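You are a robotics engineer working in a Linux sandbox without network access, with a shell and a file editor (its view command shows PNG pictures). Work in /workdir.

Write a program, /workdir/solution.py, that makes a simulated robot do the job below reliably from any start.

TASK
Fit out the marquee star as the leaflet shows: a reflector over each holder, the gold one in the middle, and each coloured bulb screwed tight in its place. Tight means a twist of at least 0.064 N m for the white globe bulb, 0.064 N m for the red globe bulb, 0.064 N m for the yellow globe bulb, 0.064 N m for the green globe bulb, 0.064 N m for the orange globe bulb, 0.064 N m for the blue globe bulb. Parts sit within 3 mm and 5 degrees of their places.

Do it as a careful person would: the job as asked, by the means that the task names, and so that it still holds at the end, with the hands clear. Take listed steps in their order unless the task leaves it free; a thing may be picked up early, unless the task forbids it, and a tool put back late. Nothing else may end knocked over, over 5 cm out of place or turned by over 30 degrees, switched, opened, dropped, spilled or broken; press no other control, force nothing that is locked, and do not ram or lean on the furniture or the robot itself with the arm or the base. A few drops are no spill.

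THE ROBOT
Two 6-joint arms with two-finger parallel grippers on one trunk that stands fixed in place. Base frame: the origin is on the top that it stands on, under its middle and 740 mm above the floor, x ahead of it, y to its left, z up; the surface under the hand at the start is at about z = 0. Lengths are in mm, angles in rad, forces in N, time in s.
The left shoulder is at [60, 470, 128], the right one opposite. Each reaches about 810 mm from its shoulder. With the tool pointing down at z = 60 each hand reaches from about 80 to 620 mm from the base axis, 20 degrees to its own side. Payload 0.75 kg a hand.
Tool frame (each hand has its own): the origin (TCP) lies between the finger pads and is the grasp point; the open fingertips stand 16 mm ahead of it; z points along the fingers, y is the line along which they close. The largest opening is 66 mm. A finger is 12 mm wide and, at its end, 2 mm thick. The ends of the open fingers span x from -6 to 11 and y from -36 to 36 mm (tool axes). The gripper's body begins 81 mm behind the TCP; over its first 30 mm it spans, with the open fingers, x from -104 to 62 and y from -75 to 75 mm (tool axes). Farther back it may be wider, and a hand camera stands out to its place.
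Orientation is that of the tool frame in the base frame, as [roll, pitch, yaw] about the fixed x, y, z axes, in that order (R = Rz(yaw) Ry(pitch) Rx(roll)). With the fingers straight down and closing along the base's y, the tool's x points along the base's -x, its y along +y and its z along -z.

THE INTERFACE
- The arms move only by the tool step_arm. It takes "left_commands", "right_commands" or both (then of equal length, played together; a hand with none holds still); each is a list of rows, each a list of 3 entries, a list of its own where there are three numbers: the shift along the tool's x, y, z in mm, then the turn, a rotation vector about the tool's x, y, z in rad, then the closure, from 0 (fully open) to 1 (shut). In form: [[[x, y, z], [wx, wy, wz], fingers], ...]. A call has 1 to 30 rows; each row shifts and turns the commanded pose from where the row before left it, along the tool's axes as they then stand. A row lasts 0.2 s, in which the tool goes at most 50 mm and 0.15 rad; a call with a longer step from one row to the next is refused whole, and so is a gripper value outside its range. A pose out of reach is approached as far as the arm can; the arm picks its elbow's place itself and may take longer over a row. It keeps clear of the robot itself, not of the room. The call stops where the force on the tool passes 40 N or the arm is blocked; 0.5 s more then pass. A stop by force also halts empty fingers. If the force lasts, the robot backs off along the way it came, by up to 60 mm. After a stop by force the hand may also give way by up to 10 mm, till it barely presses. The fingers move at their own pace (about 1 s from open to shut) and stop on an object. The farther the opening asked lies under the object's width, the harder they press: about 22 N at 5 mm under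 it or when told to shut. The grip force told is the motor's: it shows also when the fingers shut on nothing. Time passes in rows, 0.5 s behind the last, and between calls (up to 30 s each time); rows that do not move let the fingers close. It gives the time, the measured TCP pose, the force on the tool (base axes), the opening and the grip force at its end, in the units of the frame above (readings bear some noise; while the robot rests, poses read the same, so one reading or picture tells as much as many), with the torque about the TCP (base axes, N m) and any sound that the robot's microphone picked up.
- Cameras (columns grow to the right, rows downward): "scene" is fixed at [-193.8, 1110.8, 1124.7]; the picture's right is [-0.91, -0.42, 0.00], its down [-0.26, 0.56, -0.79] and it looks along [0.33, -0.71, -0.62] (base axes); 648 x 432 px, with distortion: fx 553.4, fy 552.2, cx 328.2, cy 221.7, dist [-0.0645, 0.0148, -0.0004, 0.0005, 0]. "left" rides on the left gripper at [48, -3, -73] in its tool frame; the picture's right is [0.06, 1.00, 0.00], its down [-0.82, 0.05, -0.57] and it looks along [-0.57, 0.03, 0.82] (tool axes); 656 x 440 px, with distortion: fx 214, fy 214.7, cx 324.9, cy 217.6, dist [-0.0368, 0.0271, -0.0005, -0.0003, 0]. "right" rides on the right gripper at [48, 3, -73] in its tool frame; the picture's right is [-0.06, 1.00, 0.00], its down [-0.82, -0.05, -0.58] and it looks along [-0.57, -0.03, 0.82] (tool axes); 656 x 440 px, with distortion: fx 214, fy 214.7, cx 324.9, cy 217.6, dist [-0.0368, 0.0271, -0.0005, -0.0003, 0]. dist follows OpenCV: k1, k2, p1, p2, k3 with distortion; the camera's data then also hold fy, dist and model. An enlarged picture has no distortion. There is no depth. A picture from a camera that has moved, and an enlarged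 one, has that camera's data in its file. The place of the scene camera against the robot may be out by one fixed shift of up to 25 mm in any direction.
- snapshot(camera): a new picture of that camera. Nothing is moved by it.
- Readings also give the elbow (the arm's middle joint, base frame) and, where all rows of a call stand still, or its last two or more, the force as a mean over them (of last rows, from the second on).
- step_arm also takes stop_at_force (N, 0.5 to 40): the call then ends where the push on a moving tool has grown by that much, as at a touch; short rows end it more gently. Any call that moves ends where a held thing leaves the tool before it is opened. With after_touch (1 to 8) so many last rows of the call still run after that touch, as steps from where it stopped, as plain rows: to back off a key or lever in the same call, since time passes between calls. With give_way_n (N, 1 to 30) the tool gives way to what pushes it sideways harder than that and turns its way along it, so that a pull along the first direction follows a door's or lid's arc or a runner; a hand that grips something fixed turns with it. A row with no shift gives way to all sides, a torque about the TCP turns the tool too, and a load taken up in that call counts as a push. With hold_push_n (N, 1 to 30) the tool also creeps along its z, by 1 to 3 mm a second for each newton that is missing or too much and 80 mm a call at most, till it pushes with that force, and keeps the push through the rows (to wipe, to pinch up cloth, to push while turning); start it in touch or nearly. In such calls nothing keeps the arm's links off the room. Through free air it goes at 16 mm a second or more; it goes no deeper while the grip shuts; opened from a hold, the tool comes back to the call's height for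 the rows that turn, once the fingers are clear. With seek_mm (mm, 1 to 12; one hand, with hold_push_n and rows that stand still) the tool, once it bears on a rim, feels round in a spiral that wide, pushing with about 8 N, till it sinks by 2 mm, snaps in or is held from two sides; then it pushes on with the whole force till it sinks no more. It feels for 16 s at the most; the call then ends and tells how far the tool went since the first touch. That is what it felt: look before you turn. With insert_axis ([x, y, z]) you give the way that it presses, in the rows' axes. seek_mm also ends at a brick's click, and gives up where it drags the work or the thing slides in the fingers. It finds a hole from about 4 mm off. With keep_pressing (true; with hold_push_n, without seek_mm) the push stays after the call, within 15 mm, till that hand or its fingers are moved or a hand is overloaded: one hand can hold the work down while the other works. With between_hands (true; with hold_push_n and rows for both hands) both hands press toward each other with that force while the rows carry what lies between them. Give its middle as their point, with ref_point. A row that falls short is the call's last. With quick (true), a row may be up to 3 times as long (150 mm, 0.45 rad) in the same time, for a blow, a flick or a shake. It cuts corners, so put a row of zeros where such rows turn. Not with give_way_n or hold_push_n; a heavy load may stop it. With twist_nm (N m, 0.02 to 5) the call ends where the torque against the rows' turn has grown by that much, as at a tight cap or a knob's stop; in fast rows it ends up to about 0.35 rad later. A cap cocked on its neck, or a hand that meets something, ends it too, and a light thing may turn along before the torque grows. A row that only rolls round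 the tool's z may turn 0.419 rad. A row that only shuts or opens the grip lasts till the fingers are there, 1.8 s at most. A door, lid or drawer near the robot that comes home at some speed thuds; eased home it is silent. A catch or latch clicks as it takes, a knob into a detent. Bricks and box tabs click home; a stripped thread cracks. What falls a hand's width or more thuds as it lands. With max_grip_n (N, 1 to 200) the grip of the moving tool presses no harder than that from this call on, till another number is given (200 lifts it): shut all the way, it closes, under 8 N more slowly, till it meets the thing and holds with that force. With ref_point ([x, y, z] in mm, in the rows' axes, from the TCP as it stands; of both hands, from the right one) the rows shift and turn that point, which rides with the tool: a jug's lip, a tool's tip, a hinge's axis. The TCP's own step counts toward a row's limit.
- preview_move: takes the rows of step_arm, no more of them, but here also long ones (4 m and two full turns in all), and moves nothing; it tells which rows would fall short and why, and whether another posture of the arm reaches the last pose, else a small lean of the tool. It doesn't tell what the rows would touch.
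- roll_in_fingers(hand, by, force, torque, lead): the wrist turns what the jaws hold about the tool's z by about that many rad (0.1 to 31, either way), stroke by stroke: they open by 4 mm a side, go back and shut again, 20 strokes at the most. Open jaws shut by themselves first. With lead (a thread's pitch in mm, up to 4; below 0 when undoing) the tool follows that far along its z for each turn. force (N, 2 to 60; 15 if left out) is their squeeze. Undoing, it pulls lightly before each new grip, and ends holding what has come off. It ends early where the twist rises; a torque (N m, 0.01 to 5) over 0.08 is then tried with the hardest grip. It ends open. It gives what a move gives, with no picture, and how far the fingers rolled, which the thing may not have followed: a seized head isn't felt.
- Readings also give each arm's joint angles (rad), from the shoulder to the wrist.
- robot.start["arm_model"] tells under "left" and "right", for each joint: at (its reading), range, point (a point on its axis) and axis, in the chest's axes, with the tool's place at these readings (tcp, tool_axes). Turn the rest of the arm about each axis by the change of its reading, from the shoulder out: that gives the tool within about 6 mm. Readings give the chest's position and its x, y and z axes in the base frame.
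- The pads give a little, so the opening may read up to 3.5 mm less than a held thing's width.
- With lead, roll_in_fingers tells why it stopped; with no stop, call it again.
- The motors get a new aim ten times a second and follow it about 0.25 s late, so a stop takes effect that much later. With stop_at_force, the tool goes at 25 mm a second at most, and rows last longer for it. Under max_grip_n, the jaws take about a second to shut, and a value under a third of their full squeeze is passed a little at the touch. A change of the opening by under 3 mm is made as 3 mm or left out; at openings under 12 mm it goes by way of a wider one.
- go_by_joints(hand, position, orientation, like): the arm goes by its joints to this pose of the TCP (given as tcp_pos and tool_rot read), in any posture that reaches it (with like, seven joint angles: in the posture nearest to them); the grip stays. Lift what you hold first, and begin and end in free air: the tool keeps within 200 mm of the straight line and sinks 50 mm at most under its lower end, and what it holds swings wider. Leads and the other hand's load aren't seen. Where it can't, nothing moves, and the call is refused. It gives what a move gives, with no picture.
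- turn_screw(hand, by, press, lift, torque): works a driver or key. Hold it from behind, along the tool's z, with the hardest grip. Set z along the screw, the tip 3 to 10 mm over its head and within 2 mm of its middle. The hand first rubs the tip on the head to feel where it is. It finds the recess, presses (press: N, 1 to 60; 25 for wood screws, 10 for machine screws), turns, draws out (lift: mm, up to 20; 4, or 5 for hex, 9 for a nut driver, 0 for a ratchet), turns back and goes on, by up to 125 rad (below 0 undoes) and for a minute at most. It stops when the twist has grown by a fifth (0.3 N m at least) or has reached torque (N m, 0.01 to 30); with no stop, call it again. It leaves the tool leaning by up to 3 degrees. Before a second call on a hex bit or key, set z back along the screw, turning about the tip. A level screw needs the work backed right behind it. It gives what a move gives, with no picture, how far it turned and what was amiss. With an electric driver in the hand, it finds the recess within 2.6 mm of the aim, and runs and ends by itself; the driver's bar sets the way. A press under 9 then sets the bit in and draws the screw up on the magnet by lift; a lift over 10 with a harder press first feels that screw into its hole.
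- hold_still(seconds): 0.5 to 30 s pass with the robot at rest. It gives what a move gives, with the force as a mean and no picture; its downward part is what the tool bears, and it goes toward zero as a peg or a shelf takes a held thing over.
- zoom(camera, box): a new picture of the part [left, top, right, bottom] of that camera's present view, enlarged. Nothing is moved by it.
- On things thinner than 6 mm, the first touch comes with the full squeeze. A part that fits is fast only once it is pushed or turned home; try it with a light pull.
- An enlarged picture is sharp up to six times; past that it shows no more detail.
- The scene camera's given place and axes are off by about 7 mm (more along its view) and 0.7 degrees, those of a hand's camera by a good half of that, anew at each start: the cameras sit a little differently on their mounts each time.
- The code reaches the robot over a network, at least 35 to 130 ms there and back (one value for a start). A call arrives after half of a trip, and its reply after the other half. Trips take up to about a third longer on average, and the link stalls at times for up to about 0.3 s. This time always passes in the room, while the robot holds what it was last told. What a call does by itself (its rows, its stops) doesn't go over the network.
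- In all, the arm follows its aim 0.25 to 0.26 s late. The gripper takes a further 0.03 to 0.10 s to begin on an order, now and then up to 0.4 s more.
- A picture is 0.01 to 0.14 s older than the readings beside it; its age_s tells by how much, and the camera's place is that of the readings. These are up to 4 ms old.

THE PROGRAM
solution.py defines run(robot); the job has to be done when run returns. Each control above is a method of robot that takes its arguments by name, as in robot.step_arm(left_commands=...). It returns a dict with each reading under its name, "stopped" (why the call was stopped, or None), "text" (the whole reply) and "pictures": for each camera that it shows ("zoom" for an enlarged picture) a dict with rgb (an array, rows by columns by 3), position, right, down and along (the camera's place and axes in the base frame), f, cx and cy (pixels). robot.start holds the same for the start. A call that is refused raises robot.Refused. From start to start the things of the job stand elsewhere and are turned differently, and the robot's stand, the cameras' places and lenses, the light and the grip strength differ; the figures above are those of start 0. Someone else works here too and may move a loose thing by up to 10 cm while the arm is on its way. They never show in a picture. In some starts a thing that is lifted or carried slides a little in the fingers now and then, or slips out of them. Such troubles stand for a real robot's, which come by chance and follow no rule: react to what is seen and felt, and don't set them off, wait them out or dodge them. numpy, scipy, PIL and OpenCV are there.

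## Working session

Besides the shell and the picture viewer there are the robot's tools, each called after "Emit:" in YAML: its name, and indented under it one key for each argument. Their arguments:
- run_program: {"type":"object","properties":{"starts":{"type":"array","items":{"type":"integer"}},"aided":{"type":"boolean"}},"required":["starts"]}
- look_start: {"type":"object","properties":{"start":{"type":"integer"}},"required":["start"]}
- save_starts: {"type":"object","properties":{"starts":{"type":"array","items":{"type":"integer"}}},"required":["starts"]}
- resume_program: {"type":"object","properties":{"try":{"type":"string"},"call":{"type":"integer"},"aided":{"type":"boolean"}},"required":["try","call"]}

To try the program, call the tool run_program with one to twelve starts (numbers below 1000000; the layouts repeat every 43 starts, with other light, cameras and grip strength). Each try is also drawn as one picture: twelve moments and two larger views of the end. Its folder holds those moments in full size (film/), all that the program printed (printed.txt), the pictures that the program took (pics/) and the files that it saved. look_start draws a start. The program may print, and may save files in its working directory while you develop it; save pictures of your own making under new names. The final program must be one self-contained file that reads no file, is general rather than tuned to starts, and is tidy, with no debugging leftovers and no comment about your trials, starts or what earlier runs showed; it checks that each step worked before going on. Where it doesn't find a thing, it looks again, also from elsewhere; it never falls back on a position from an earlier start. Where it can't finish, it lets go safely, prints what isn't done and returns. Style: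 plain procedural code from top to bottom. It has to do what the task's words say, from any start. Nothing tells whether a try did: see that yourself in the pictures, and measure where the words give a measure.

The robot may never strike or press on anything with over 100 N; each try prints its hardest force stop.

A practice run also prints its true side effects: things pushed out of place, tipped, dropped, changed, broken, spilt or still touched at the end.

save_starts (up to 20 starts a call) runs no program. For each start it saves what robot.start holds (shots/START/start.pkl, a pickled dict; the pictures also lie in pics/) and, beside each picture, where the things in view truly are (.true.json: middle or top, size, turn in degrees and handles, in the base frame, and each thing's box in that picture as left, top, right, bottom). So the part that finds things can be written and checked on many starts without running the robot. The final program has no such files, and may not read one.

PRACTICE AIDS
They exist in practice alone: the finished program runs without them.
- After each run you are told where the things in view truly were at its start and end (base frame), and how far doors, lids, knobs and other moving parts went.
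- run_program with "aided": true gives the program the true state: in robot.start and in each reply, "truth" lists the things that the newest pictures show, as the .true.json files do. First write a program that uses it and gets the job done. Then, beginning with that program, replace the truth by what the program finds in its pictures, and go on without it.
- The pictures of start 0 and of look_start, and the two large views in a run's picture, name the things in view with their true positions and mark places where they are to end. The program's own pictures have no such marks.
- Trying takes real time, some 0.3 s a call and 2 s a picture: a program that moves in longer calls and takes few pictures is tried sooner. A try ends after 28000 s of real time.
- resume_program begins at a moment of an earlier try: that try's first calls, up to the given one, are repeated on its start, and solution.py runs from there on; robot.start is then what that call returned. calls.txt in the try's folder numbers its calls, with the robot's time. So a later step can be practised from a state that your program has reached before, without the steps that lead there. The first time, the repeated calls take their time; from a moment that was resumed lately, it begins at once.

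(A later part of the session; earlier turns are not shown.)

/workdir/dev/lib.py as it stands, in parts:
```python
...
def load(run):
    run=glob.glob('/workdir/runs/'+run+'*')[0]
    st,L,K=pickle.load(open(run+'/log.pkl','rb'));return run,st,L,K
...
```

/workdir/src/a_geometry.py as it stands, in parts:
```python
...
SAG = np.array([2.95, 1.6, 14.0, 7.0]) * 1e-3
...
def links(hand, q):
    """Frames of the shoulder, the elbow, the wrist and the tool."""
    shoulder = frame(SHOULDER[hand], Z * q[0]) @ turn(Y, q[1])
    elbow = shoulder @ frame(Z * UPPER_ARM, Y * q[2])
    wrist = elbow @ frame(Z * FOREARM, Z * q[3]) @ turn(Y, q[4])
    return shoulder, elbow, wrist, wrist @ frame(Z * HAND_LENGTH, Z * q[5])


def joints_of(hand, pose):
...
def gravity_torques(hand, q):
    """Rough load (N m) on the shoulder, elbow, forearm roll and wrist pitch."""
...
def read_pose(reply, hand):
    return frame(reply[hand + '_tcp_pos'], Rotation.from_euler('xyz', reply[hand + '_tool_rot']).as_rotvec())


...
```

Emit:
run_program:
  starts: [17,5,14]

```text
start 17: the program ran to its end; ended at 124 s after 122 calls; force stops 0; side effects: star cup3 is still touched; picture: runs/017_start17/film.png
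truly, at the start (base frame, mm): gold reflector middle [374.0, 273.0, 20.0], turned -90.0 degrees; silver reflector middle [469.0, 273.0, 20.0], turned -90.0 degrees; silver reflector middle [279.0, 168.0, 20.0], turned -90.0 degrees; silver reflector middle [374.0, 168.0, 20.0], turned -90.0 degrees; silver reflector middle [495.0, 154.0, 20.0], turned 7.0 degrees; silver reflector middle [279.0, 273.0, 20.0], turned -90.0 degrees; white globe bulb middle [374.0, -367.0, 42.0], turned -90.0 degrees; red globe bulb middle [374.0, -262.0, 42.0], turned -90.0 degrees; yellow globe bulb middle [469.0, -367.0, 42.0], turned -90.0 degrees; green globe bulb middle [469.0, -262.0, 42.0], turned -90.0 degrees; orange globe bulb middle [279.0, -262.0, 42.0], turned -90.0 degrees; blue globe bulb middle [409.0, -439.0, 19.0], turned -92.0 degrees; marquee star middle [376.0, -47.0, 32.0], turned -90.0 degrees; black project board middle [374.0, -47.0, 13.0], turned -90.0 degrees; marquee star leaflet middle [648.0, -86.0, 133.0], turned -91.0 degrees
truly, at the end (base frame, mm): gold reflector middle [352.0, -47.0, 45.0], turned -173.0 degrees; silver reflector middle [469.0, 273.0, 20.0], turned -90.0 degrees; silver reflector middle [279.0, 168.0, 20.0], turned -90.0 degrees; silver reflector middle [376.0, 165.0, 48.0], turned -89.0 degrees; silver reflector middle [434.0, -47.0, 45.0], turned -89.0 degrees; silver reflector middle [279.0, 273.0, 20.0], turned -90.0 degrees; white globe bulb middle [374.0, -367.0, 42.0], turned -90.0 degrees; red globe bulb middle [374.0, -262.0, 42.0], turned -90.0 degrees; yellow globe bulb middle [469.0, -367.0, 42.0], turned -90.0 degrees; green globe bulb middle [469.0, -262.0, 42.0], turned -90.0 degrees; orange globe bulb middle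 [279.0, -262.0, 42.0], turned -90.0 degrees; blue globe bulb middle [409.0, -439.0, 19.0], turned -92.0 degrees; marquee star middle [376.0, -47.0, 32.0], turned -90.0 degrees; black project board middle [374.0, -47.0, 13.0], turned -90.0 degrees; blue t-shirt middle [353.0, 484.0, 46.0], its own corners (two of the hem, then the upper outer ends) [[311.0, 386.0, 2.0], [329.0, 418.0, 1.0], [392.0, 387.0, 30.0], [379.0, 388.0, 4.0]], the middle of its top edge [374.0, 543.0, 79.0], 12% lying open; marquee star leaflet middle [648.0, -86.0, 133.0], turned -91.0 degrees
CRASH  fit_reflector
    require(carry_to(robot, hand, holder, BOWL_DEPTH), 'the holder is out of reach')
    ~~~~~~~^^^^^^^^^^^^^^^^^^^^^^^^^^^^^^^^^^^^^^^^^^^^^^^^^^^^^^^^^^^^^^^^^^^^^^^^^
  File "solution.py", line 14, in require
    raise RuntimeError(trouble)
RuntimeError: the holder is out of reach

start 5: the program ran to its end; ended at 159 s after 159 calls; force stops 0; side effects: star cup3 is still touched; picture: runs/017_start5/film.png
truly, at the start (base frame, mm): gold reflector middle [374.0, 273.0, 20.0], turned -90.0 degrees; silver reflector middle [540.0, 308.0, 17.0], turned -84.0 degrees; silver reflector middle [216.0, 268.0, 20.0], turned -1.0 degrees; silver reflector middle [374.0, 168.0, 20.0], turned -90.0 degrees; silver reflector middle [469.0, 168.0, 20.0], turned -90.0 degrees; silver reflector middle [279.0, 273.0, 20.0], turned -90.0 degrees; white globe bulb middle [438.0, -442.0, 20.0], turned 126.0 degrees; red globe bulb middle [360.0, -201.0, 35.0], turned 102.0 degrees; yellow globe bulb middle [512.0, -300.0, 31.0], turned -179.0 degrees; green globe bulb middle [469.0, -262.0, 42.0], turned -90.0 degrees; orange globe bulb middle [279.0, -262.0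, 42.0], turned -90.0 degrees; blue globe bulb middle [277.0, -464.0, 20.0], turned -111.0 degrees; marquee star middle [376.0, -47.0, 32.0], turned -90.0 degrees; black project board middle [374.0, -47.0, 13.0], turned -90.0 degrees; marquee star leaflet middle [644.0, -47.0, 133.0], turned -90.0 degrees; blue t-shirt middle [353.0, 485.0, 46.0], its own corners (two of the hem, then the upper outer ends) [[310.0, 386.0, 2.0], [328.0, 418.0, 1.0], [392.0, 388.0, 30.0], [378.0, 389.0, 4.0]], the middle of its top edge [374.0, 543.0, 79.0], 12% lying open
truly, at the end (base frame, mm): gold reflector middle [352.0, -47.0, 45.0], turned -76.0 degrees; silver reflector middle [540.0, 308.0, 17.0], turned -84.0 degrees; silver reflector middle [216.0, 268.0, 20.0], turned -1.0 degrees; silver reflector middle [377.0, 30.0, 64.0], turned -101.0 degrees; silver reflector middle [434.0, -46.0, 45.0], turned 114.0 degrees; silver reflector middle [279.0, 273.0, 20.0], turned -90.0 degrees; white globe bulb middle [438.0, -442.0, 20.0], turned 126.0 degrees; red globe bulb middle [360.0, -201.0, 35.0], turned 102.0 degrees; yellow globe bulb middle [512.0, -300.0, 31.0], turned -179.0 degrees; green globe bulb middle [469.0, -262.0, 42.0], turned -90.0 degrees; orange globe bulb middle [279.0, -262.0, 42.0], turned -90.0 degrees; blue globe bulb middle [277.0, -464.0, 20.0], turned -111.0 degrees; marquee star middle [376.0, -47.0, 32.0], turned -90.0 degrees; black project board middle [374.0, -47.0, 13.0], turned -90.0 degrees; marquee star leaflet middle [644.0, -47.0, 133.0], turned -90.0 degrees
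CRASH ution.py", line 1391, in put_on
    line_up(robot, hand, holder, BOWL_DEPTH)
    ~~~~~~~^^^^^^^^^^^^^^^^^^^^^^^^^^^^^^^^^
  File "solution.py", line 1338, in line_up
    raise RuntimeError('the part could not be lined up with its holder')
RuntimeError: the part could not be lined up with its holder

start 14: the program ran to its end; ended at 69 s after 47 calls; force stops 0; side effects: star cup0 is still touched; picture: runs/017_start14/film.png
truly, at the start (base frame, mm): gold reflector middle [203.0, 304.0, 15.0], turned -46.0 degrees; silver reflector middle [542.0, 254.0, 16.0], turned -104.0 degrees; silver reflector middle [290.0, 147.0, 20.0], turned -80.0 degrees; silver reflector middle [379.0, 155.0, 20.0], turned -6.0 degrees; silver reflector middle [469.0, 168.0, 20.0], turned -90.0 degrees; silver reflector middle [279.0, 273.0, 20.0], turned -90.0 degrees; white globe bulb middle [374.0, -367.0, 42.0], turned -90.0 degrees; red globe bulb middle [374.0, -262.0, 42.0], turned -90.0 degrees; yellow globe bulb middle [527.0, -402.0, 31.0], turned -113.0 degrees; green globe bulb middle [534.0, -212.0, 31.0], turned 57.0 degrees; orange globe bulb middle [279.0, -262.0, 42.0], turned -90.0 degrees; blue globe bulb middle [365.0, -462.0, 20.0], turned -28.0 degrees; marquee star middle [376.0, -47.0, 32.0], turned -90.0 degrees; black project board middle [374.0, -47.0, 13.0], turned -90.0 degrees; marquee star leaflet middle [648.0, -65.0, 133.0], turned -90.0 degrees; blue t-shirt middle [353.0, 485.0, 46.0], its own corners (two of the hem, then the upper outer ends) [[310.0, 386.0, 2.0], [328.0, 418.0, 1.0], [392.0, 388.0, 30.0], [378.0, 389.0, 4.0]], the middle of its top edge [374.0, 543.0, 79.0], 12% lying open
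truly, at the end (base frame, mm): gold reflector middle [203.0, 303.0, 41.0], turned -46.0 degrees; silver reflector middle [542.0, 254.0, 16.0], turned -104.0 degrees; silver reflector middle [290.0, 147.0, 20.0], turned -80.0 degrees; silver reflector middle [379.0, 155.0, 20.0], turned -6.0 degrees; silver reflector middle [469.0, 168.0, 20.0], turned -90.0 degrees; silver reflector middle [279.0, 273.0, 20.0], turned -90.0 degrees; white globe bulb middle [374.0, -367.0, 42.0], turned -90.0 degrees; red globe bulb middle [374.0, -262.0, 42.0], turned -90.0 degrees; yellow globe bulb middle [527.0, -402.0, 31.0], turned -113.0 degrees; green globe bulb middle [534.0, -212.0, 31.0], turned 57.0 degrees; orange globe bulb middle [279.0, -262.0, 42.0], turned -90.0 degrees; blue globe bulb middle [365.0, -462.0, 20.0], turned -28.0 degrees; blue t-shirt middle [353.0, 485.0, 46.0], its own corners (two of the hem, then the upper outer ends) [[310.0, 386.0, 2.0], [328.0, 418.0, 1.0], [392.0, 388.0, 30.0], [378.0, 389.0, 4.0]], the middle of its top edge [374.0, 543.0, 79.0], 12% lying open; marquee star middle [376.0, -47.0, 32.0], turned -90.0 degrees; black project board middle [374.0, -47.0, 13.0], turned -90.0 degrees
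CRASH  fit_reflector
    require(carry_to(robot, hand, holder, BOWL_DEPTH), 'the holder is out of reach')
    ~~~~~~~^^^^^^^^^^^^^^^^^^^^^^^^^^^^^^^^^^^^^^^^^^^^^^^^^^^^^^^^^^^^^^^^^^^^^^^^^
  File "solution.py", line 14, in require
    raise RuntimeError(trouble)
RuntimeError: the holder is out of reach
```

```bash
cd /workdir; grep -v "^ \|Traceback" runs/017_start5/out.txt | cut -c1-190 | sed -n '10,200p'
```

```text
[41 54] look right 40 [ 71 160  40  54 119 152  13  56  46  63]
[42 57] reflector silver [276.34 273.18  27.36] 1
[42 57] reflector silver [213.57 268.07  28.58] 1
[42 57] reflector gold [370.96 274.39  29.57] 1
[42 57] reflector silver [372.   169.87  29.28] 2
[42 57] reflector silver [467.85 169.79  28.11] 1
[42 57] reflector silver [543.38 309.95  24.37] 44
[42 57] bulb white [ 439.81 -447.77   31.  ] 0
[42 57] bulb red [ 366.29 -196.21   31.  ] 0
[42 57] bulb yellow [ 510.84 -287.34   31.  ] 0
[42 57] bulb green [ 470.63 -251.58   43.  ] 0
[42 57] bulb orange [ 282.63 -252.72   43.  ] 0
[42 57] bulb blue [ 279.84 -452.74   20.  ] 0
[42 57] CHECKPOINT surveyed after call 42
[42 57] === reflector 0
[44 67] look left 43 [63 91 15 19 48 97  0 25  0  6]
[45 67] refit 44 [133 134]
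[45 67] hover shift [0.31 0.24 0.39]
[47 70] at part tcp [370.54 275.36  27.82] miss [ 0.72 -0.73  2.13] F [-2.8  1.1 -1.8] T [ 0.03 -0.02 -0.02] w 66.0 0.0 
[50 73] look left 49 [50 78  6 13 33 81  1 13  0  4]
[51 73] refit 50 [120 123]
[51 73] grip [2.23 0.04 5.5 ] [ -8.91  -0.19 -56.6 ] tilt 0.4
[53 76] look left 52 [66 66 25 25 21 42  5 31 13 23]
[54 76] refit 53 [122 123]
[54 76] grip [2.2  0.04 5.58] [ -8.99  -0.27 -56.59] tilt 0.5
[54 76] line up [ -0.84  -0.89 -23.03] aside 2.75
[56 78] look left 55 [65 65 20 20 13 37 10 29  5 17]
[57 78] refit 56 [120 123]
[57 78] grip [2.2  0.04 5.58] [ -8.98  -0.18 -56.59] tilt 0.3
[57 78] line up [-0.19  0.13 -4.93] aside 0.41
[59 79] look left 58 [46 54 14 15  8 36  8 25  3 17]
[60 79] refit 59 [105 124]
[60 79] grip [2.34 0.01 5.55] [ -7.23  -0.64 -56.83] tilt 0.6
[60 79] put on tcp [351.64 -44.23  36.5 ] miss [ 0.14 -0.46 -1.2 ] F [-4.6  8.6  0.4] T [0.11 0.09 0.01] w 48.4 8.1 
[60 79] offset [-0.08  0.09  1.8 ]
[63 82] look left 62 [82 82 23 24 21 47 13 35 33 43]
[64 82] refit 63 [116 134]
[64 82] seated 0 [ 0.31 -0.77  1.58] 0.16651156137009968
[64 82] === reflector 1
[67 90] look left 66 [ 0  0  0  0 36 38  0  0  0  0]
[68 90] refit 67 [132 136]
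[68 90] hover shift [-0.95  0.97 -0.23]
[71 94] at part tcp [467.49 170.7   27.93] miss [-0.6   0.06 -0.05] F [-1.7  2.3 -1.4] T [-0.08 -0.14  0.02] w 66.0 0.1 
[74 97] look left 73 [ 0  0  0  0 29 32  0  0  0  0]
[75 97] refit 74 [116 124]
[75 97] grip [0.85 0.05 7.47] [-18.32  -0.2  -54.29] tilt 0.4
[77 104] look left 76 [35 39  5  5 13 18  7 13  0  0]
[78 104] refit 77 [113 124]
[78 104] grip [0.82 0.06 7.51] [-18.36  -0.14 -54.28] tilt 1.3
[78 104] line up [ -2.02   2.04 -28.38] aside 0.90
[80 106] look left 79 [13 22  0  0 21 23  1  1  0  0]
[81 106] refit 80 [118 124]
[81 106] grip [0.85 0.06 7.46] [-18.36  -0.19 -54.27] tilt 0.5
[81 106] line up [ 1.36 -2.59 -0.95] aside 3.30
[83 107] look left 82 [17 24  0  0 19 21  1  1  0  0]
[84 107] refit 83 [119 124]
[84 107] grip [0.83 0.05 7.51] [-18.24  -0.23 -54.31] tilt 0.4
[84 107] line up [-0.58 -0.74 -3.62] aside 1.17
[91 113] look left 90 [19 25  0  0 18 20  1  2  0  0]
[92 113] refit 91 [119 124]
[92 113] grip [0.84 0.06 7.48] [-18.19  -0.18 -54.33] tilt 0.6
[92 113] line up [-1.55  1.75 -7.92] aside 1.63
[94 114] look left 93 [20 26  0  0 18 20  1  1  0  0]
[95 114] refit 94 [118 124]
[95 114] grip [0.83 0.06 7.51] [-18.15  -0.19 -54.35] tilt 0.6
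[95 114] line up [-0.68  0.82 -8.81] aside 0.16
[97 115] look left 96 [ 8 16  5  9 20 21  1  1  0  0]
[98 115] refit 97 [ 91 111]
[98 115] grip [ 0.44 -0.01  7.55] [-23.7   -0.95 -52.15] tilt 7.2
[98 115] put on tcp [434.66 -45.42  38.09] miss [-0.83  1.16 -2.79] F [-0.3  0.7  3.1] T [ 0.11  0.03 -0.01] w 49.1 8.3 
[98 115] offset [ 1.34 -1.73  3.46]
[101 118] look left 100 [30 37  2  2 24 30  5  9  2 13]
[102 118] refit 101 [115 136]
[102 118] seated 1 [-0.46  0.2   1.46] 0.1407980167006238
[102 118] === reflector 2
[105 123] look left 104 [15 24  0  0 38 44  0  0  0  0]
[106 123] refit 105 [125 134]
[106 123] hover shift [ 1.51 -1.29 -0.17]
[108 125] at part tcp [373.25 169.19  28.34] miss [ 0.26 -0.6   0.77] F [-0.5 -0.3 -0.8] T [0.11 0.03 0.  ] w 66.0 0.0 
[111 128] look left 110 [ 0  0  0  0 13 20  0  0  0  0]
[112 128] refit 111 [110 119]
[112 128] grip [ 5.63 -0.03  6.14] [ -1.84  -0.5  -57.26] tilt 0.1
[114 131] look left 113 [65 70 10 11 23 27  1  1  0  0]
[115 131] refit 114 [116 119]
[115 131] grip [ 5.57 -0.02  6.24] [ -1.71  -0.47 -57.27] tilt 0.1
[115 131] line up [ -0.74  -0.72 -21.55] aside 2.55
[117 133] look left 116 [56 63  9  9 19 25  1  1  0  0]
[118 133] refit 117 [117 119]
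[118 133] grip [ 5.58 -0.02  6.21] [ -1.75  -0.44 -57.27] tilt 0.1
[118 133] line up [-1.51  0.21 -5.71] aside 1.14
[125 138] look left 124 [56 63  9  9 18 23  0  1  0  0]
[126 138] refit 125 [117 120]
[126 138] grip [ 5.82 -0.05  6.14] [  1.08  -0.78 -57.28] tilt 2.7
[126 138] line up [ 0.19 -0.39  3.2 ] aside 0.09
[128 140] look left 127 [62 69  9  9 19 24  1  1  0  0]
[129 140] refit 128 [117 119]
[129 140] grip [ 5.9  -0.07  6.2 ] [  2.89  -0.97 -57.21] tilt 1.6
[129 140] line up [ 1.9  -1.68 -4.24] aside 3.08
[136 145] look left 135 [61 67 10 10 21 25  0  1  0  0]
[137 145] refit 136 [114 119]
[137 145] grip [ 5.87 -0.06  6.24] [  2.89  -0.97 -57.21] tilt 2.6
[137 145] line up [ -1.79   1.56 -15.18] aside 0.80
[139 146] look left 138 [58 66  9  9 20 24  1  1  0  0]
[140 146] refit 139 [116 119]
[140 146] grip [ 5.88 -0.07  6.2 ] [  2.86  -1.01 -57.22] tilt 0.3
[140 146] line up [-1.59  1.18 -6.05] aside 1.25
[147 152] look left 146 [61 69  9  9 19 24  1  1  0  0]
[148 152] refit 147 [117 119]
[148 152] grip [ 5.88 -0.07  6.21] [  2.88  -1.02 -57.21] tilt 0.3
[148 152] line up [ 0.03  0.74 -7.63] aside 0.61
[155 157] look left 154 [64 70  9 10 20 26  1  1  0  0]
[156 157] refit 155 [113 119]
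[156 157] grip [ 5.87 -0.06  6.22] [  2.86  -0.99 -57.22] tilt 0.5
[156 157] line up [ -1.46   2.07 -12.64] aside 1.05
[158 158] look left 157 [58 66  9  9 19 24  1  1  0  0]
[159 158] refit 158 [116 119]
[159 158] grip [ 5.9  -0.08  6.18] [  2.83  -1.02 -57.22] tilt 0.2
RuntimeError: the part could not be lined up with its holder
```

```bash
cd /workdir && cat > t24.py <<'E'
exec(open('dev/lib.py').read())
run,st,L,K=load(sys.argv[1]);h=sys.argv[2];a,b=int(sys.argv[3]),int(sys.argv[4])
np.set_printoptions(precision=1,suppress=True,linewidth=220,formatter={'float':lambda x:'%6.1f'%x})
qp=None
for i in range(a-6,b):
    n,kw,r,aim=L[i]
    if 'time' not in r: continue
    q=joints_of(h,read_pose(r,h));j=np.array(r[h+'_joint angles'])
    if qp is not None and i>=a:
        rows=kw.get(h+'_commands',[])
        print(i,len(rows),'daim',(aim[h]-ap)*1e3,'dq',(q-qp)*1e3,'aim-q',(aim[h]-q+np.r_[0,SAG*gravity_torques(h,q),0])*1e3,'j3 %.3f'%j[2])
    qp=q;ap=aim[h]
print(q)
E
python3 t24.py 017_start5 left 113 158
```

```text
115 2 daim [  -2.5    7.5   46.7    4.7  -49.9   -7.8] dq [  -0.1   12.3   31.0    0.2  -43.3   -1.2] aim-q [  -4.8   13.3   24.5    1.9  -12.7   -4.2] j3 0.000
118 1 daim [   4.1  -19.8   -9.0   -9.0    8.1    3.5] dq [  -0.8    0.4    4.2   -0.6    2.4   -0.6] aim-q [   0.1   -6.9   11.3   -6.4   -7.1   -0.0] j3 0.000
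119 1 daim [  -0.8    0.4    4.2   -0.0   -9.6   -0.6] dq [  -0.4    0.5    7.3   -4.1  -17.2   -0.1] aim-q [  -0.2   -7.1    8.2   -2.3    0.6   -0.5] j3 0.000
120 1 daim [  -0.4    0.5    7.3    5.2    2.1   -0.1] dq [   0.5   -1.4    5.2    2.8   -1.6    0.0] aim-q [  -1.2   -5.1   10.3    0.1    4.2   -0.7] j3 0.000
121 1 daim [   0.5   -1.4    5.2   -4.7   -1.8    0.0] dq [  -0.5    0.1    7.8    1.3   -0.7    1.2] aim-q [  -0.2   -6.6    7.7   -6.0    3.1   -1.9] j3 0.000
122 1 daim [  -0.5    0.1    7.8   -0.0  -12.5    1.2] dq [   0.5   -0.3    2.2   -1.8   -4.1    0.7] aim-q [  -1.2   -6.3   13.3   -4.1   -5.3   -1.4] j3 0.000
123 1 daim [   0.5   -0.3    2.2   -1.1   -3.0    0.7] dq [  -0.6   -1.1    7.5    0.2   -8.4   -0.9] aim-q [  -0.0   -5.4    8.0   -5.5    0.1    0.2] j3 0.000
126 1 daim [   5.3   67.2 -113.0   -6.7  116.5    5.2] dq [   1.5   38.2  -93.9   -7.0  106.3    2.6] aim-q [   3.7   24.0  -11.1   -5.2   10.0    2.7] j3 0.000
129 1 daim [  -3.5  -24.2   12.4    6.3  -23.1   -3.2] dq [  -0.3    0.5   -8.4    2.0   -3.1    0.4] aim-q [   0.6   -0.7    9.7   -1.0  -10.0   -0.9] j3 0.000
130 1 daim [  -0.3    0.5   -8.4    1.0    2.0    0.4] dq [   0.1    0.6  -14.8   -1.1    4.1    0.3] aim-q [   0.1   -0.8   16.2    1.2  -12.0   -0.7] j3 0.000
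131 1 daim [   0.1    0.6  -14.9    0.6   21.0    0.3] dq [  -0.5    1.2   -3.2    1.6    6.2   -1.5] aim-q [   0.8   -1.4    4.5    0.1    2.8    1.1] j3 0.000
132 1 daim [  -0.5    1.2   -3.2    1.5    3.5   -1.5] dq [   0.0   -0.0   -0.3   -0.0    0.3    0.0] aim-q [   0.2   -0.1    1.6    1.6    6.0   -0.4] j3 0.000
133 1 daim [   0.0   -0.0   -0.3    0.7    1.7    0.0] dq [   0.7    0.1   -9.9    2.7   13.0    0.8] aim-q [  -0.5   -0.3   11.2   -0.5   -5.3   -1.2] j3 0.000
134 1 daim [   0.7    0.1   -9.9   -5.7    3.7    0.8] dq [   0.0   -1.7   -1.9    0.4   -0.4    0.0] aim-q [   0.2    1.5    3.2   -6.5   -1.2   -0.4] j3 0.000
137 1 daim [   7.5   62.7  -54.4  -10.9   46.1    7.4] dq [   4.7   45.9  -53.4  -12.4   45.4    5.1] aim-q [   2.9   18.7    2.1   -4.9   -0.7    1.9] j3 0.000
140 1 daim [  -3.1  -21.4    5.6   -2.6    5.1   -2.9] dq [   0.7    2.4   -5.1   -3.3    6.4    0.8] aim-q [  -0.9   -5.1   12.8   -4.1   -2.1   -1.8] j3 0.000
141 1 daim [   0.7    2.4   -5.1   -1.4    3.8    0.8] dq [  -0.1   -0.4    0.3   -0.0    0.0   -0.1] aim-q [   0.0   -2.4    7.4   -5.6    1.7   -0.8] j3 0.000
142 1 daim [  -0.1   -0.4    0.3   -0.1    1.1   -0.1] dq [   0.0   -0.0   -0.3   -0.0    0.3    0.0] aim-q [  -0.1   -2.7    8.0   -5.7    2.5   -1.0] j3 0.000
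143 1 daim [   0.0   -0.0   -0.3   -0.3    1.3    0.0] dq [  -0.4   -1.7   -0.0   -0.6    7.7   -1.3] aim-q [   0.2   -1.1    7.7   -5.4   -4.0    0.3] j3 0.000
144 1 daim [  -0.4   -1.7   -0.0    2.9  -10.4   -1.3] dq [   0.2    2.2   -3.8   -1.4   -4.5    1.2] aim-q [  -0.4   -4.9   11.5   -1.0   -9.9   -2.2] j3 0.000
145 1 daim [   0.2    2.1   -3.8    1.0   11.5    1.2] dq [   0.3   -1.7    2.8   -0.2    1.8    0.4] aim-q [  -0.5   -1.1    4.9    0.2   -0.2   -1.4] j3 0.000
148 1 daim [   0.3   -1.6    2.8    1.1  -11.0    0.4] dq [   1.5   -0.3    0.7   -1.2   -9.5   -0.6] aim-q [  -1.6   -2.4    7.0    2.6   -1.6   -0.4] j3 0.000
149 1 daim [   1.5   -0.3    0.7   -3.2   10.0   -0.6] dq [  -0.1    0.7   -2.2    3.8    3.9   -0.1] aim-q [  -0.1   -3.4    9.9   -4.5    4.5   -0.9] j3 0.000
150 1 daim [  -0.1    0.7   -2.2   -2.7    3.7   -0.1] dq [  -0.0    1.7   -3.1   -2.2    3.2    0.0] aim-q [  -0.1   -4.4   10.8   -4.9    5.0   -1.0] j3 0.000
151 1 daim [  -0.0    1.7   -3.1   -0.9    3.7    0.0] dq [  -0.5   -1.8   -5.8   -1.9   17.4   -0.4] aim-q [   0.3   -1.0   13.4   -3.9   -8.8   -0.6] j3 0.000
152 1 daim [  -0.5   -1.8   -5.8    4.4   -6.3   -0.4] dq [   0.5    0.6   -1.5   -0.5   -4.1    0.5] aim-q [  -0.7   -3.3    9.2    1.1  -11.0   -1.5] j3 0.000
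153 1 daim [   0.5    0.6   -1.5   -1.0   -0.6    0.5] dq [  -0.2   -0.0   -6.8   -0.4   -0.2   -0.2] aim-q [   0.1   -2.7   14.5    0.5  -11.3   -0.8] j3 0.000
156 1 daim [  -6.0  -27.9   35.6    6.3  -22.3   -5.6] dq [  -4.1   -4.1   37.4    9.8  -31.4   -4.5] aim-q [  -1.9  -26.6   12.7   -3.1   -2.2   -1.9] j3 0.000
[  -1.0    1.0    0.6    0.0    1.5   -0.1]
```

```bash
cd /workdir && python3 - <<'E'
exec(open('dev/lib.py').read())
run,st,L,K=load('017_start5');h='left'
np.set_printoptions(precision=1,suppress=True,linewidth=220,formatter={'float':lambda x:'%7.1f'%x})
for i in list(range(115,135))+list(range(137,154)):
    n,kw,r,aim=L[i]
    if 'time' not in r: continue
    q=joints_of(h,read_pose(r,h));j=np.array(r[h+'_joint angles'])
    rows=kw.get(h+'_commands',[])
    print(i,'q',q*1e3,'j',j[[0,1,3,4,5,6]]*1e3,'row',np.array(rows[0][0]),np.array(rows[0][1])*1e3, 'F',np.array(r['left_ft_force']))
print(L[119][2]['text'])
E
```

```text
115 q [ -954.8   919.7   766.2    27.1  1411.0   -95.4] j [  955.0   724.0   962.0   -28.0  1412.0    94.0] row [    1.6    -0.1    10.0] [   -3.3     4.1    -4.0] F [    1.9    -0.6     2.6]
118 q [ -955.5   920.0   770.4    26.5  1413.5   -96.0] j [  956.0   724.0   965.0   -26.0  1414.0    94.0] row [   -2.0     0.7   -13.4] [   10.4   -19.7    -2.8] F [   -1.6     3.4    -1.3]
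119 q [ -956.0   920.6   777.7    22.4  1396.2   -96.2] j [  956.0   724.0   974.0   -21.0  1396.0    94.0] row [   -0.8    -0.5     1.4] [    0.6    -5.0     0.2] F [    4.6    -6.1     0.8]
120 q [ -955.4   919.1   782.9    25.2  1394.6   -96.2] j [  956.0   724.0   977.0   -26.0  1396.0    94.0] row [    2.2     0.9     2.4] [   -6.0     9.3     1.4] F [    4.7    -5.0    -0.2]
121 q [ -955.9   919.2   790.7    26.5  1393.9   -94.9] j [  956.0   724.0   986.0   -26.0  1395.0    94.0] row [    0.9    -0.6     0.8] [    4.4     2.5    -1.3] F [    5.3    -8.1     0.8]
122 q [ -955.4   918.9   792.9    24.7  1389.8   -94.2] j [  956.0   724.0   988.0   -24.0  1391.0    94.0] row [   -0.5    -0.4     2.3] [    0.5    -4.6     1.9] F [    5.0    -6.3     1.2]
123 q [ -956.0   917.8   800.4    24.9  1381.4   -95.1] j [  956.0   724.0   993.0   -24.0  1384.0    94.0] row [   -0.1     0.0     0.5] [    1.2    -0.9     0.1] F [    5.6    -8.4     0.8]
126 q [ -954.5   956.0   706.5    17.9  1487.8   -92.4] j [  955.0   761.0   902.0   -19.0  1489.0    93.0] row [    0.5     1.6     3.2] [   -0.2    71.0    -1.7] F [   -7.6     8.8    -2.4]
129 q [ -954.9   956.5   698.2    19.9  1484.7   -92.0] j [  955.0   763.0   892.0   -19.0  1487.0    93.0] row [   -2.8    -0.8    -9.7] [   -3.0   -35.4     0.7] F [   -4.4     5.4    -1.8]
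130 q [ -954.8   957.1   683.3    18.8  1488.8   -91.7] j [  955.0   763.0   878.0   -19.0  1491.0    93.0] row [   -1.5    -0.1    -2.2] [   -0.5    -5.9     0.7] F [   -6.1     6.6    -2.0]
131 q [ -955.3   958.4   680.1    20.5  1495.0   -93.2] j [  955.0   763.0   876.0   -19.0  1496.0    93.0] row [    0.8     0.4    -4.1] [   -1.3     6.7    -0.1] F [   -1.2     2.8    -1.7]
132 q [ -955.3   958.3   679.8    20.5  1495.3   -93.2] j [  955.0   763.0   876.0   -19.0  1496.0    93.0] row [    0.0     0.0    -0.3] [   -1.6     1.3    -1.0] F [   -2.2     2.7    -1.1]
133 q [ -954.6   958.4   669.9    23.2  1508.3   -92.4] j [  955.0   763.0   866.0   -23.0  1510.0    93.0] row [    0.3     0.2    -0.1] [   -0.8     1.4     0.0] F [   -4.1     6.2    -2.6]
134 q [ -954.5   956.8   668.1    23.5  1507.9   -92.4] j [  955.0   763.0   862.0   -24.0  1511.0    93.0] row [   -1.3    -0.8    -2.9] [    6.2    -5.5    -0.5] F [   -5.2     6.4    -2.4]
137 q [ -949.8  1002.7   614.7    11.1  1553.3   -87.4] j [  949.0   806.0   812.0   -10.0  1553.0    87.0] row [    0.6     1.7    18.4] [    5.9    55.1    -0.4] F [   -6.7    10.4    -1.6]
140 q [ -949.1  1005.1   609.6     7.8  1559.7   -86.5] j [  949.0   810.0   805.0    -9.0  1560.0    87.0] row [    1.7    -2.0   -10.2] [    3.5   -10.5     0.1] F [   -0.7     0.4    -1.1]
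141 q [ -949.2  1004.7   609.9     7.8  1559.7   -86.7] j [  949.0   810.0   805.0    -9.0  1562.0    87.0] row [   -0.2     0.1    -0.2] [    1.3     1.2     0.1] F [   -0.7     1.3    -0.9]
142 q [ -949.2  1004.7   609.7     7.8  1560.0   -86.7] j [  949.0   810.0   805.0    -9.0  1562.0    87.0] row [    0.3    -0.1    -0.1] [    0.0     1.0    -0.0] F [    1.4    -1.1    -0.2]
143 q [ -949.6  1003.0   609.6     7.2  1567.7   -88.0] j [  949.0   810.0   803.0    -7.0  1571.0    87.0] row [    0.2    -0.0    -0.1] [    0.2     1.0    -0.0] F [   -3.6     4.4    -2.1]
144 q [ -949.4  1005.1   605.8     5.8  1563.3   -86.8] j [  949.0   810.0   803.0    -7.0  1562.0    87.0] row [   -2.2     0.2    -1.0] [   -1.8   -12.3    -0.9] F [   -1.6     2.9    -2.1]
145 q [ -949.0  1003.5   608.6     5.5  1565.1   -86.4] j [  949.0   810.0   803.0    -5.0  1567.0    87.0] row [    1.6     0.5     0.0] [   -1.8     9.7     1.0] F [   -2.6     3.0    -2.0]
148 q [ -947.5  1003.2   609.3     4.3  1555.5   -87.0] j [  948.0   810.0   801.0    -5.0  1559.0    87.0] row [   -1.7     0.3    -0.1] [   -0.3    -9.9     0.0] F [    3.6    -5.1     0.6]
149 q [ -947.6  1003.9   607.1     8.1  1559.4   -87.1] j [  948.0   808.0   803.0    -9.0  1560.0    87.0] row [    2.1     0.4     0.0] [    2.3    10.7    -2.1] F [    3.2    -3.6     0.8]
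150 q [ -947.6  1005.6   604.0     6.0  1562.7   -87.0] j [  948.0   808.0   803.0    -5.0  1560.0    87.0] row [    0.4    -0.5    -0.3] [    2.5     2.4    -0.0] F [    2.4    -4.7     0.7]
151 q [ -948.1  1003.8   598.2     4.1  1580.1   -87.4] j [  948.0   808.0   794.0    -3.0  1581.0    87.0] row [    0.2    -0.2    -0.0] [    0.7     2.3     0.0] F [   -5.1     6.6    -2.7]
152 q [ -947.6  1004.3   596.7     3.5  1576.0   -86.9] j [  948.0   808.0   794.0    -3.0  1576.0    87.0] row [   -2.5     0.4    -2.7] [   -3.2   -14.2     0.1] F [   -0.3    -1.2    -0.8]
153 q [ -947.8  1004.3   589.9     3.1  1575.8   -87.1] j [  948.0   808.0   787.0    -3.0  1576.0    87.0] row [   -0.4     0.1    -0.1] [    1.1    -1.4    -0.0] F [   -4.4     7.0    -2.6]
time: 135.0
left_tcp_pos: [381.1, 22.9, 75.3]
left_tool_rot: [3.124, 0.049, 2.278]
left_ft_force: [4.6, -6.1, 0.8]
left_torque: [0.14, 0.04, -0.01]
left_grip_width: 49.3
left_grasp_force: 8.6
left_joint angles: [0.956, 0.724, 0.0, 0.974, -0.021, 1.396, 0.094]
left_elbow: [200.0, 271.2, 313.1]
right_tcp_pos: [239.9, -332.7, 225.7]
right_tool_rot: [-3.082, 0.132, -2.641]
right_ft_force: [0.3, 0.0, -0.2]
right_torque: [-0.01, -0.04, 0.02]
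right_grip_width: 66.0
right_grasp_force: 0.1
right_joint angles: [0.73, -0.52, 0.0, 2.072, -0.087, 1.475, 0.236]
right_elbow: [-13.0, -535.1, 418.1]
left joints allow a turn about the tool's z of: [3.142, -2.967]
chest position: [-0.1, 0.1, 128.0]
chest axes: [[1.0, 0.0, 0.0], [0.0, 1.0, 0.0], [0.0, 0.0, 1.0]]
```

```bash
cd /workdir && cat > t25.py <<'E'
exec(open('dev/lib.py').read())
run,st,L,K=load(sys.argv[1]);h=sys.argv[2];a,b=int(sys.argv[3]),int(sys.argv[4])
np.set_printoptions(precision=1,suppress=True,linewidth=220,formatter={'float':lambda x:'%6.1f'%x})
def taus(h,q,r):
    s,e,w,t=links(h,q);F=np.array(r[h+'_ft_force']);T=np.array(r[h+'_torque']);p=t[:3,3]
    ax=[(Z,s),(s[:3,1],s),(e[:3,1],e),(e[:3,2],e),(w[:3,1],w),(w[:3,2],w)]
    return np.array([-a@(np.cross((p-l[:3,3])/1000,F)+T) for a,l in ax])
qp=None
for i in range(a-6,b):
    n,kw,r,aim=L[i]
    if 'time' not in r: continue
    q=joints_of(h,read_pose(r,h));j=np.array(r[h+'_joint angles'])[[0,1,3,4,5,6]]*[-1,1,1,-1,1,-1]
    if qp is not None and i>=a:
        rows=kw.get(h+'_commands',[])
        print(i,len(rows),'daim',(aim[h]-ap)[:5]*1e3,'dj',(j-jp)[:5]*1e3,'lead',(aim[h]-q+np.r_[0,SAG*gravity_torques(h,q),0])[:5]*1e3,'tau*10',taus(h,q,r)[:5]*10)
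    qp=q;ap=aim[h];jp=j
E
python3 t25.py 017_start5 left 113 158;python3 t25.py 017_start5 left 44 64
```

```text
115 2 daim [  -2.5    7.5   46.7    4.7  -49.9] dj [   0.0   12.0   30.0    2.0  -42.0] lead [  -4.8   13.3   24.5    1.9  -12.7] tau*10 [  -6.5   13.3    9.9   -2.2    1.6]
118 1 daim [   4.1  -19.8   -9.0   -9.0    8.1] dj [  -1.0    0.0    3.0   -2.0    2.0] lead [   0.1   -6.9   11.3   -6.4   -7.1] tau*10 [  -3.3   -7.4  -11.1   -1.2   -5.9]
119 1 daim [  -0.8    0.4    4.2   -0.0   -9.6] dj [   0.0    0.0    9.0   -5.0  -18.0] lead [  -0.2   -7.1    8.2   -2.3    0.6] tau*10 [  -0.9    7.0   19.2   -1.0   13.9]
120 1 daim [  -0.4    0.5    7.3    5.2    2.1] dj [   0.0    0.0    3.0    5.0    0.0] lead [  -1.2   -5.1   10.3    0.1    4.2] tau*10 [  -4.6    3.4   16.5   -1.5   14.4]
121 1 daim [   0.5   -1.4    5.2   -4.7   -1.8] dj [   0.0    0.0    9.0    0.0   -1.0] lead [  -0.2   -6.6    7.7   -6.0    3.1] tau*10 [   2.4    9.2   25.2    0.0   18.8]
122 1 daim [  -0.5    0.1    7.8   -0.0  -12.5] dj [   0.0    0.0    2.0   -2.0   -4.0] lead [  -1.2   -6.3   13.3   -4.1   -5.3] tau*10 [  -1.9    9.5   21.5   -1.2   14.5]
123 1 daim [   0.5   -0.3    2.2   -1.1   -3.0] dj [   0.0    0.0    5.0    0.0   -7.0] lead [  -0.0   -5.4    8.0   -5.5    0.1] tau*10 [   2.3    9.0   25.8    0.2   19.0]
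126 1 daim [   5.3   67.2 -113.0   -6.7  116.5] dj [   1.0   37.0  -91.0   -5.0  105.0] lead [   3.7   24.0  -11.1   -5.2   10.0] tau*10 [   5.4  -17.4  -31.9    2.2  -21.5]
129 1 daim [  -3.5  -24.2   12.4    6.3  -23.1] dj [   0.0    2.0  -10.0    0.0   -2.0] lead [   0.6   -0.7    9.7   -1.0  -10.0] tau*10 [   2.0  -14.4  -22.1    1.2  -15.0]
130 1 daim [  -0.3    0.5   -8.4    1.0    2.0] dj [   0.0    0.0  -14.0    0.0    4.0] lead [   0.1   -0.8   16.2    1.2  -12.0] tau*10 [   6.2  -13.7  -24.4    2.8  -16.6]
131 1 daim [   0.1    0.6  -14.9    0.6   21.0] dj [   0.0    0.0   -2.0    0.0    5.0] lead [   0.8   -1.4    4.5    0.1    2.8] tau*10 [  -3.0   -8.9   -9.9   -0.7   -4.2]
132 1 daim [  -0.5    1.2   -3.2    1.5    3.5] dj [   0.0    0.0    0.0    0.0    0.0] lead [   0.2   -0.1    1.6    1.6    6.0] tau*10 [   1.6   -6.3   -9.7    0.8   -5.7]
133 1 daim [   0.0   -0.0   -0.3    0.7    1.7] dj [   0.0    0.0  -10.0    4.0   14.0] lead [  -0.5   -0.3   11.2   -0.5   -5.3] tau*10 [  -1.6  -16.3  -22.8   -0.0  -13.7]
134 1 daim [   0.7    0.1   -9.9   -5.7    3.7] dj [   0.0    0.0   -4.0    1.0    1.0] lead [   0.2    1.5    3.2   -6.5   -1.2] tau*10 [   3.0  -15.4  -23.9    1.2  -15.4]
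137 1 daim [   7.5   62.7  -54.4  -10.9   46.1] dj [   6.0   43.0  -50.0  -14.0   42.0] lead [   2.9   18.7    2.1   -4.9   -0.7] tau*10 [  -3.6  -13.6  -29.8   -1.6  -23.3]
140 1 daim [  -3.1  -21.4    5.6   -2.6    5.1] dj [   0.0    4.0   -7.0   -1.0    7.0] lead [  -0.9   -5.1   12.8   -4.1   -2.1] tau*10 [   2.2   -4.9   -3.3    0.3    0.1]
141 1 daim [   0.7    2.4   -5.1   -1.4    3.8] dj [   0.0    0.0    0.0    0.0    2.0] lead [   0.0   -2.4    7.4   -5.6    1.7] tau*10 [  -1.3   -4.2   -4.3   -0.7   -1.4]
142 1 daim [  -0.1   -0.4    0.3   -0.1    1.1] dj [   0.0    0.0    0.0    0.0    0.0] lead [  -0.1   -2.7    8.0   -5.7    2.5] tau*10 [  -2.6    0.4    3.7   -1.6    4.1]
143 1 daim [   0.0   -0.0   -0.3   -0.3    1.3] dj [   0.0    0.0   -2.0   -2.0    9.0] lead [   0.2   -1.1    7.7   -5.4   -4.0] tau*10 [   1.8  -13.3  -17.2    0.5  -10.2]
144 1 daim [  -0.4   -1.7   -0.0    2.9  -10.4] dj [   0.0    0.0    0.0    0.0   -9.0] lead [  -0.4   -4.9   11.5   -1.0   -9.9] tau*10 [  -2.1  -13.3  -13.3   -0.4   -6.6]
145 1 daim [   0.2    2.1   -3.8    1.0   11.5] dj [   0.0    0.0    0.0   -2.0    5.0] lead [  -0.5   -1.1    4.9    0.2   -0.2] tau*10 [   1.9  -11.8  -13.2    0.7   -6.7]
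148 1 daim [   0.3   -1.6    2.8    1.1  -11.0] dj [   1.0    0.0   -2.0    0.0   -8.0] lead [  -1.6   -2.4    7.0    2.6   -1.6] tau*10 [  -0.0    4.7   13.4    0.3   10.8]
149 1 daim [   1.5   -0.3    0.7   -3.2   10.0] dj [   0.0   -2.0    2.0    4.0    1.0] lead [  -0.1   -3.4    9.9   -4.5    4.5] tau*10 [  -2.6    8.1   13.9   -0.6   11.0]
150 1 daim [  -0.1    0.7   -2.2   -2.7    3.7] dj [   0.0    0.0    0.0   -4.0    0.0] lead [  -0.1   -4.4   10.8   -4.9    5.0] tau*10 [   4.8    7.3   14.0    1.3   11.3]
151 1 daim [  -0.0    1.7   -3.1   -0.9    3.7] dj [   0.0    0.0   -9.0   -2.0   21.0] lead [   0.3   -1.0   13.4   -3.9   -8.8] tau*10 [   1.4  -17.2  -23.9    0.4  -15.0]
152 1 daim [  -0.5   -1.8   -5.8    4.4   -6.3] dj [   0.0    0.0    0.0    0.0   -5.0] lead [  -0.7   -3.3    9.2    1.1  -11.0] tau*10 [   5.2   -5.3   -1.9    1.9    0.4]
153 1 daim [   0.5    0.6   -1.5   -1.0   -0.6] dj [   0.0    0.0   -7.0    0.0    0.0] lead [   0.1   -2.7   14.5    0.5  -11.3] tau*10 [  -3.3  -16.2  -23.0   -0.9  -14.7]
156 1 daim [  -6.0  -27.9   35.6    6.3  -22.3] dj [  -3.0   -2.0   33.0    9.0  -30.0] lead [  -1.9  -26.6   12.7   -3.1   -2.2] tau*10 [  -0.4   11.7   33.1   -0.2   27.6]
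45 4 daim [   1.6   76.9   70.0  -14.0 -135.6] dj [   1.0   82.0   53.0  -14.0 -138.0] lead [   2.5   13.4    7.4   -1.5    1.3] tau*10 [   5.1    8.0    6.2    1.8   -0.5]
46 1 daim [  -1.6  -13.9   -8.1   -3.0    9.3] dj [   2.0    0.0    0.0   -1.0    7.0] lead [   1.5   -1.4   -1.0   -6.2    3.8] tau*10 [   2.3   -9.5  -16.0   -0.3   -6.4]
47 1 daim [   0.0    0.0    0.0    0.0    0.0] dj [  -2.0    0.0    0.0   -9.0    0.0] lead [   1.6   -1.5    0.2    1.9    3.9] tau*10 [   2.5    0.4   -0.1    1.0   -1.4]
48 3 daim [  -0.0  -62.4  -41.1    5.6   81.4] dj [   0.0  -45.0  -35.0    7.0   80.0] lead [   1.0  -20.1   -5.0    2.4    5.9] tau*10 [  -2.4  -14.0  -10.8   -1.0    0.0]
51 11 daim [-548.7  751.2 -1332.2  146.9  555.2] dj [-544.0  708.0 -1304.0  145.0  543.0] lead [  -3.2   38.5  -38.0    2.2   22.1] tau*10 [   0.3  -11.1  -29.5    0.5  -26.3]
54 2 daim [  -1.3    8.6   56.0   -3.7  -46.0] dj [  -2.0   23.0   18.0    3.0  -28.0] lead [  -1.3   23.2    4.6   -4.4   -0.7] tau*10 [  -0.5    8.1    6.4    0.1    1.8]
57 2 daim [   1.6   40.1  -16.7    2.1   -6.7] dj [   0.0   38.0   -7.0    0.0   -3.0] lead [  -0.3   24.9   -4.4   -2.5   -4.5] tau*10 [  -1.3   -5.9  -20.9    0.1  -20.6]
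60 1 daim [   0.0    0.0    0.0    0.0    0.0] dj [   0.0    4.0   -7.0   -2.0    2.0] lead [  -0.1   21.5    1.5   -0.7   -4.1] tau*10 [  -3.2   -5.0  -14.7   -0.9  -13.7]
61 4 daim [  -0.0   14.7 -175.6   -0.3  158.7] dj [   0.0   14.0 -170.0    4.0  148.0] lead [   0.1   22.5   -5.3   -3.9    6.6] tau*10 [  -1.8  -11.4  -25.4   -0.4  -25.0]
```

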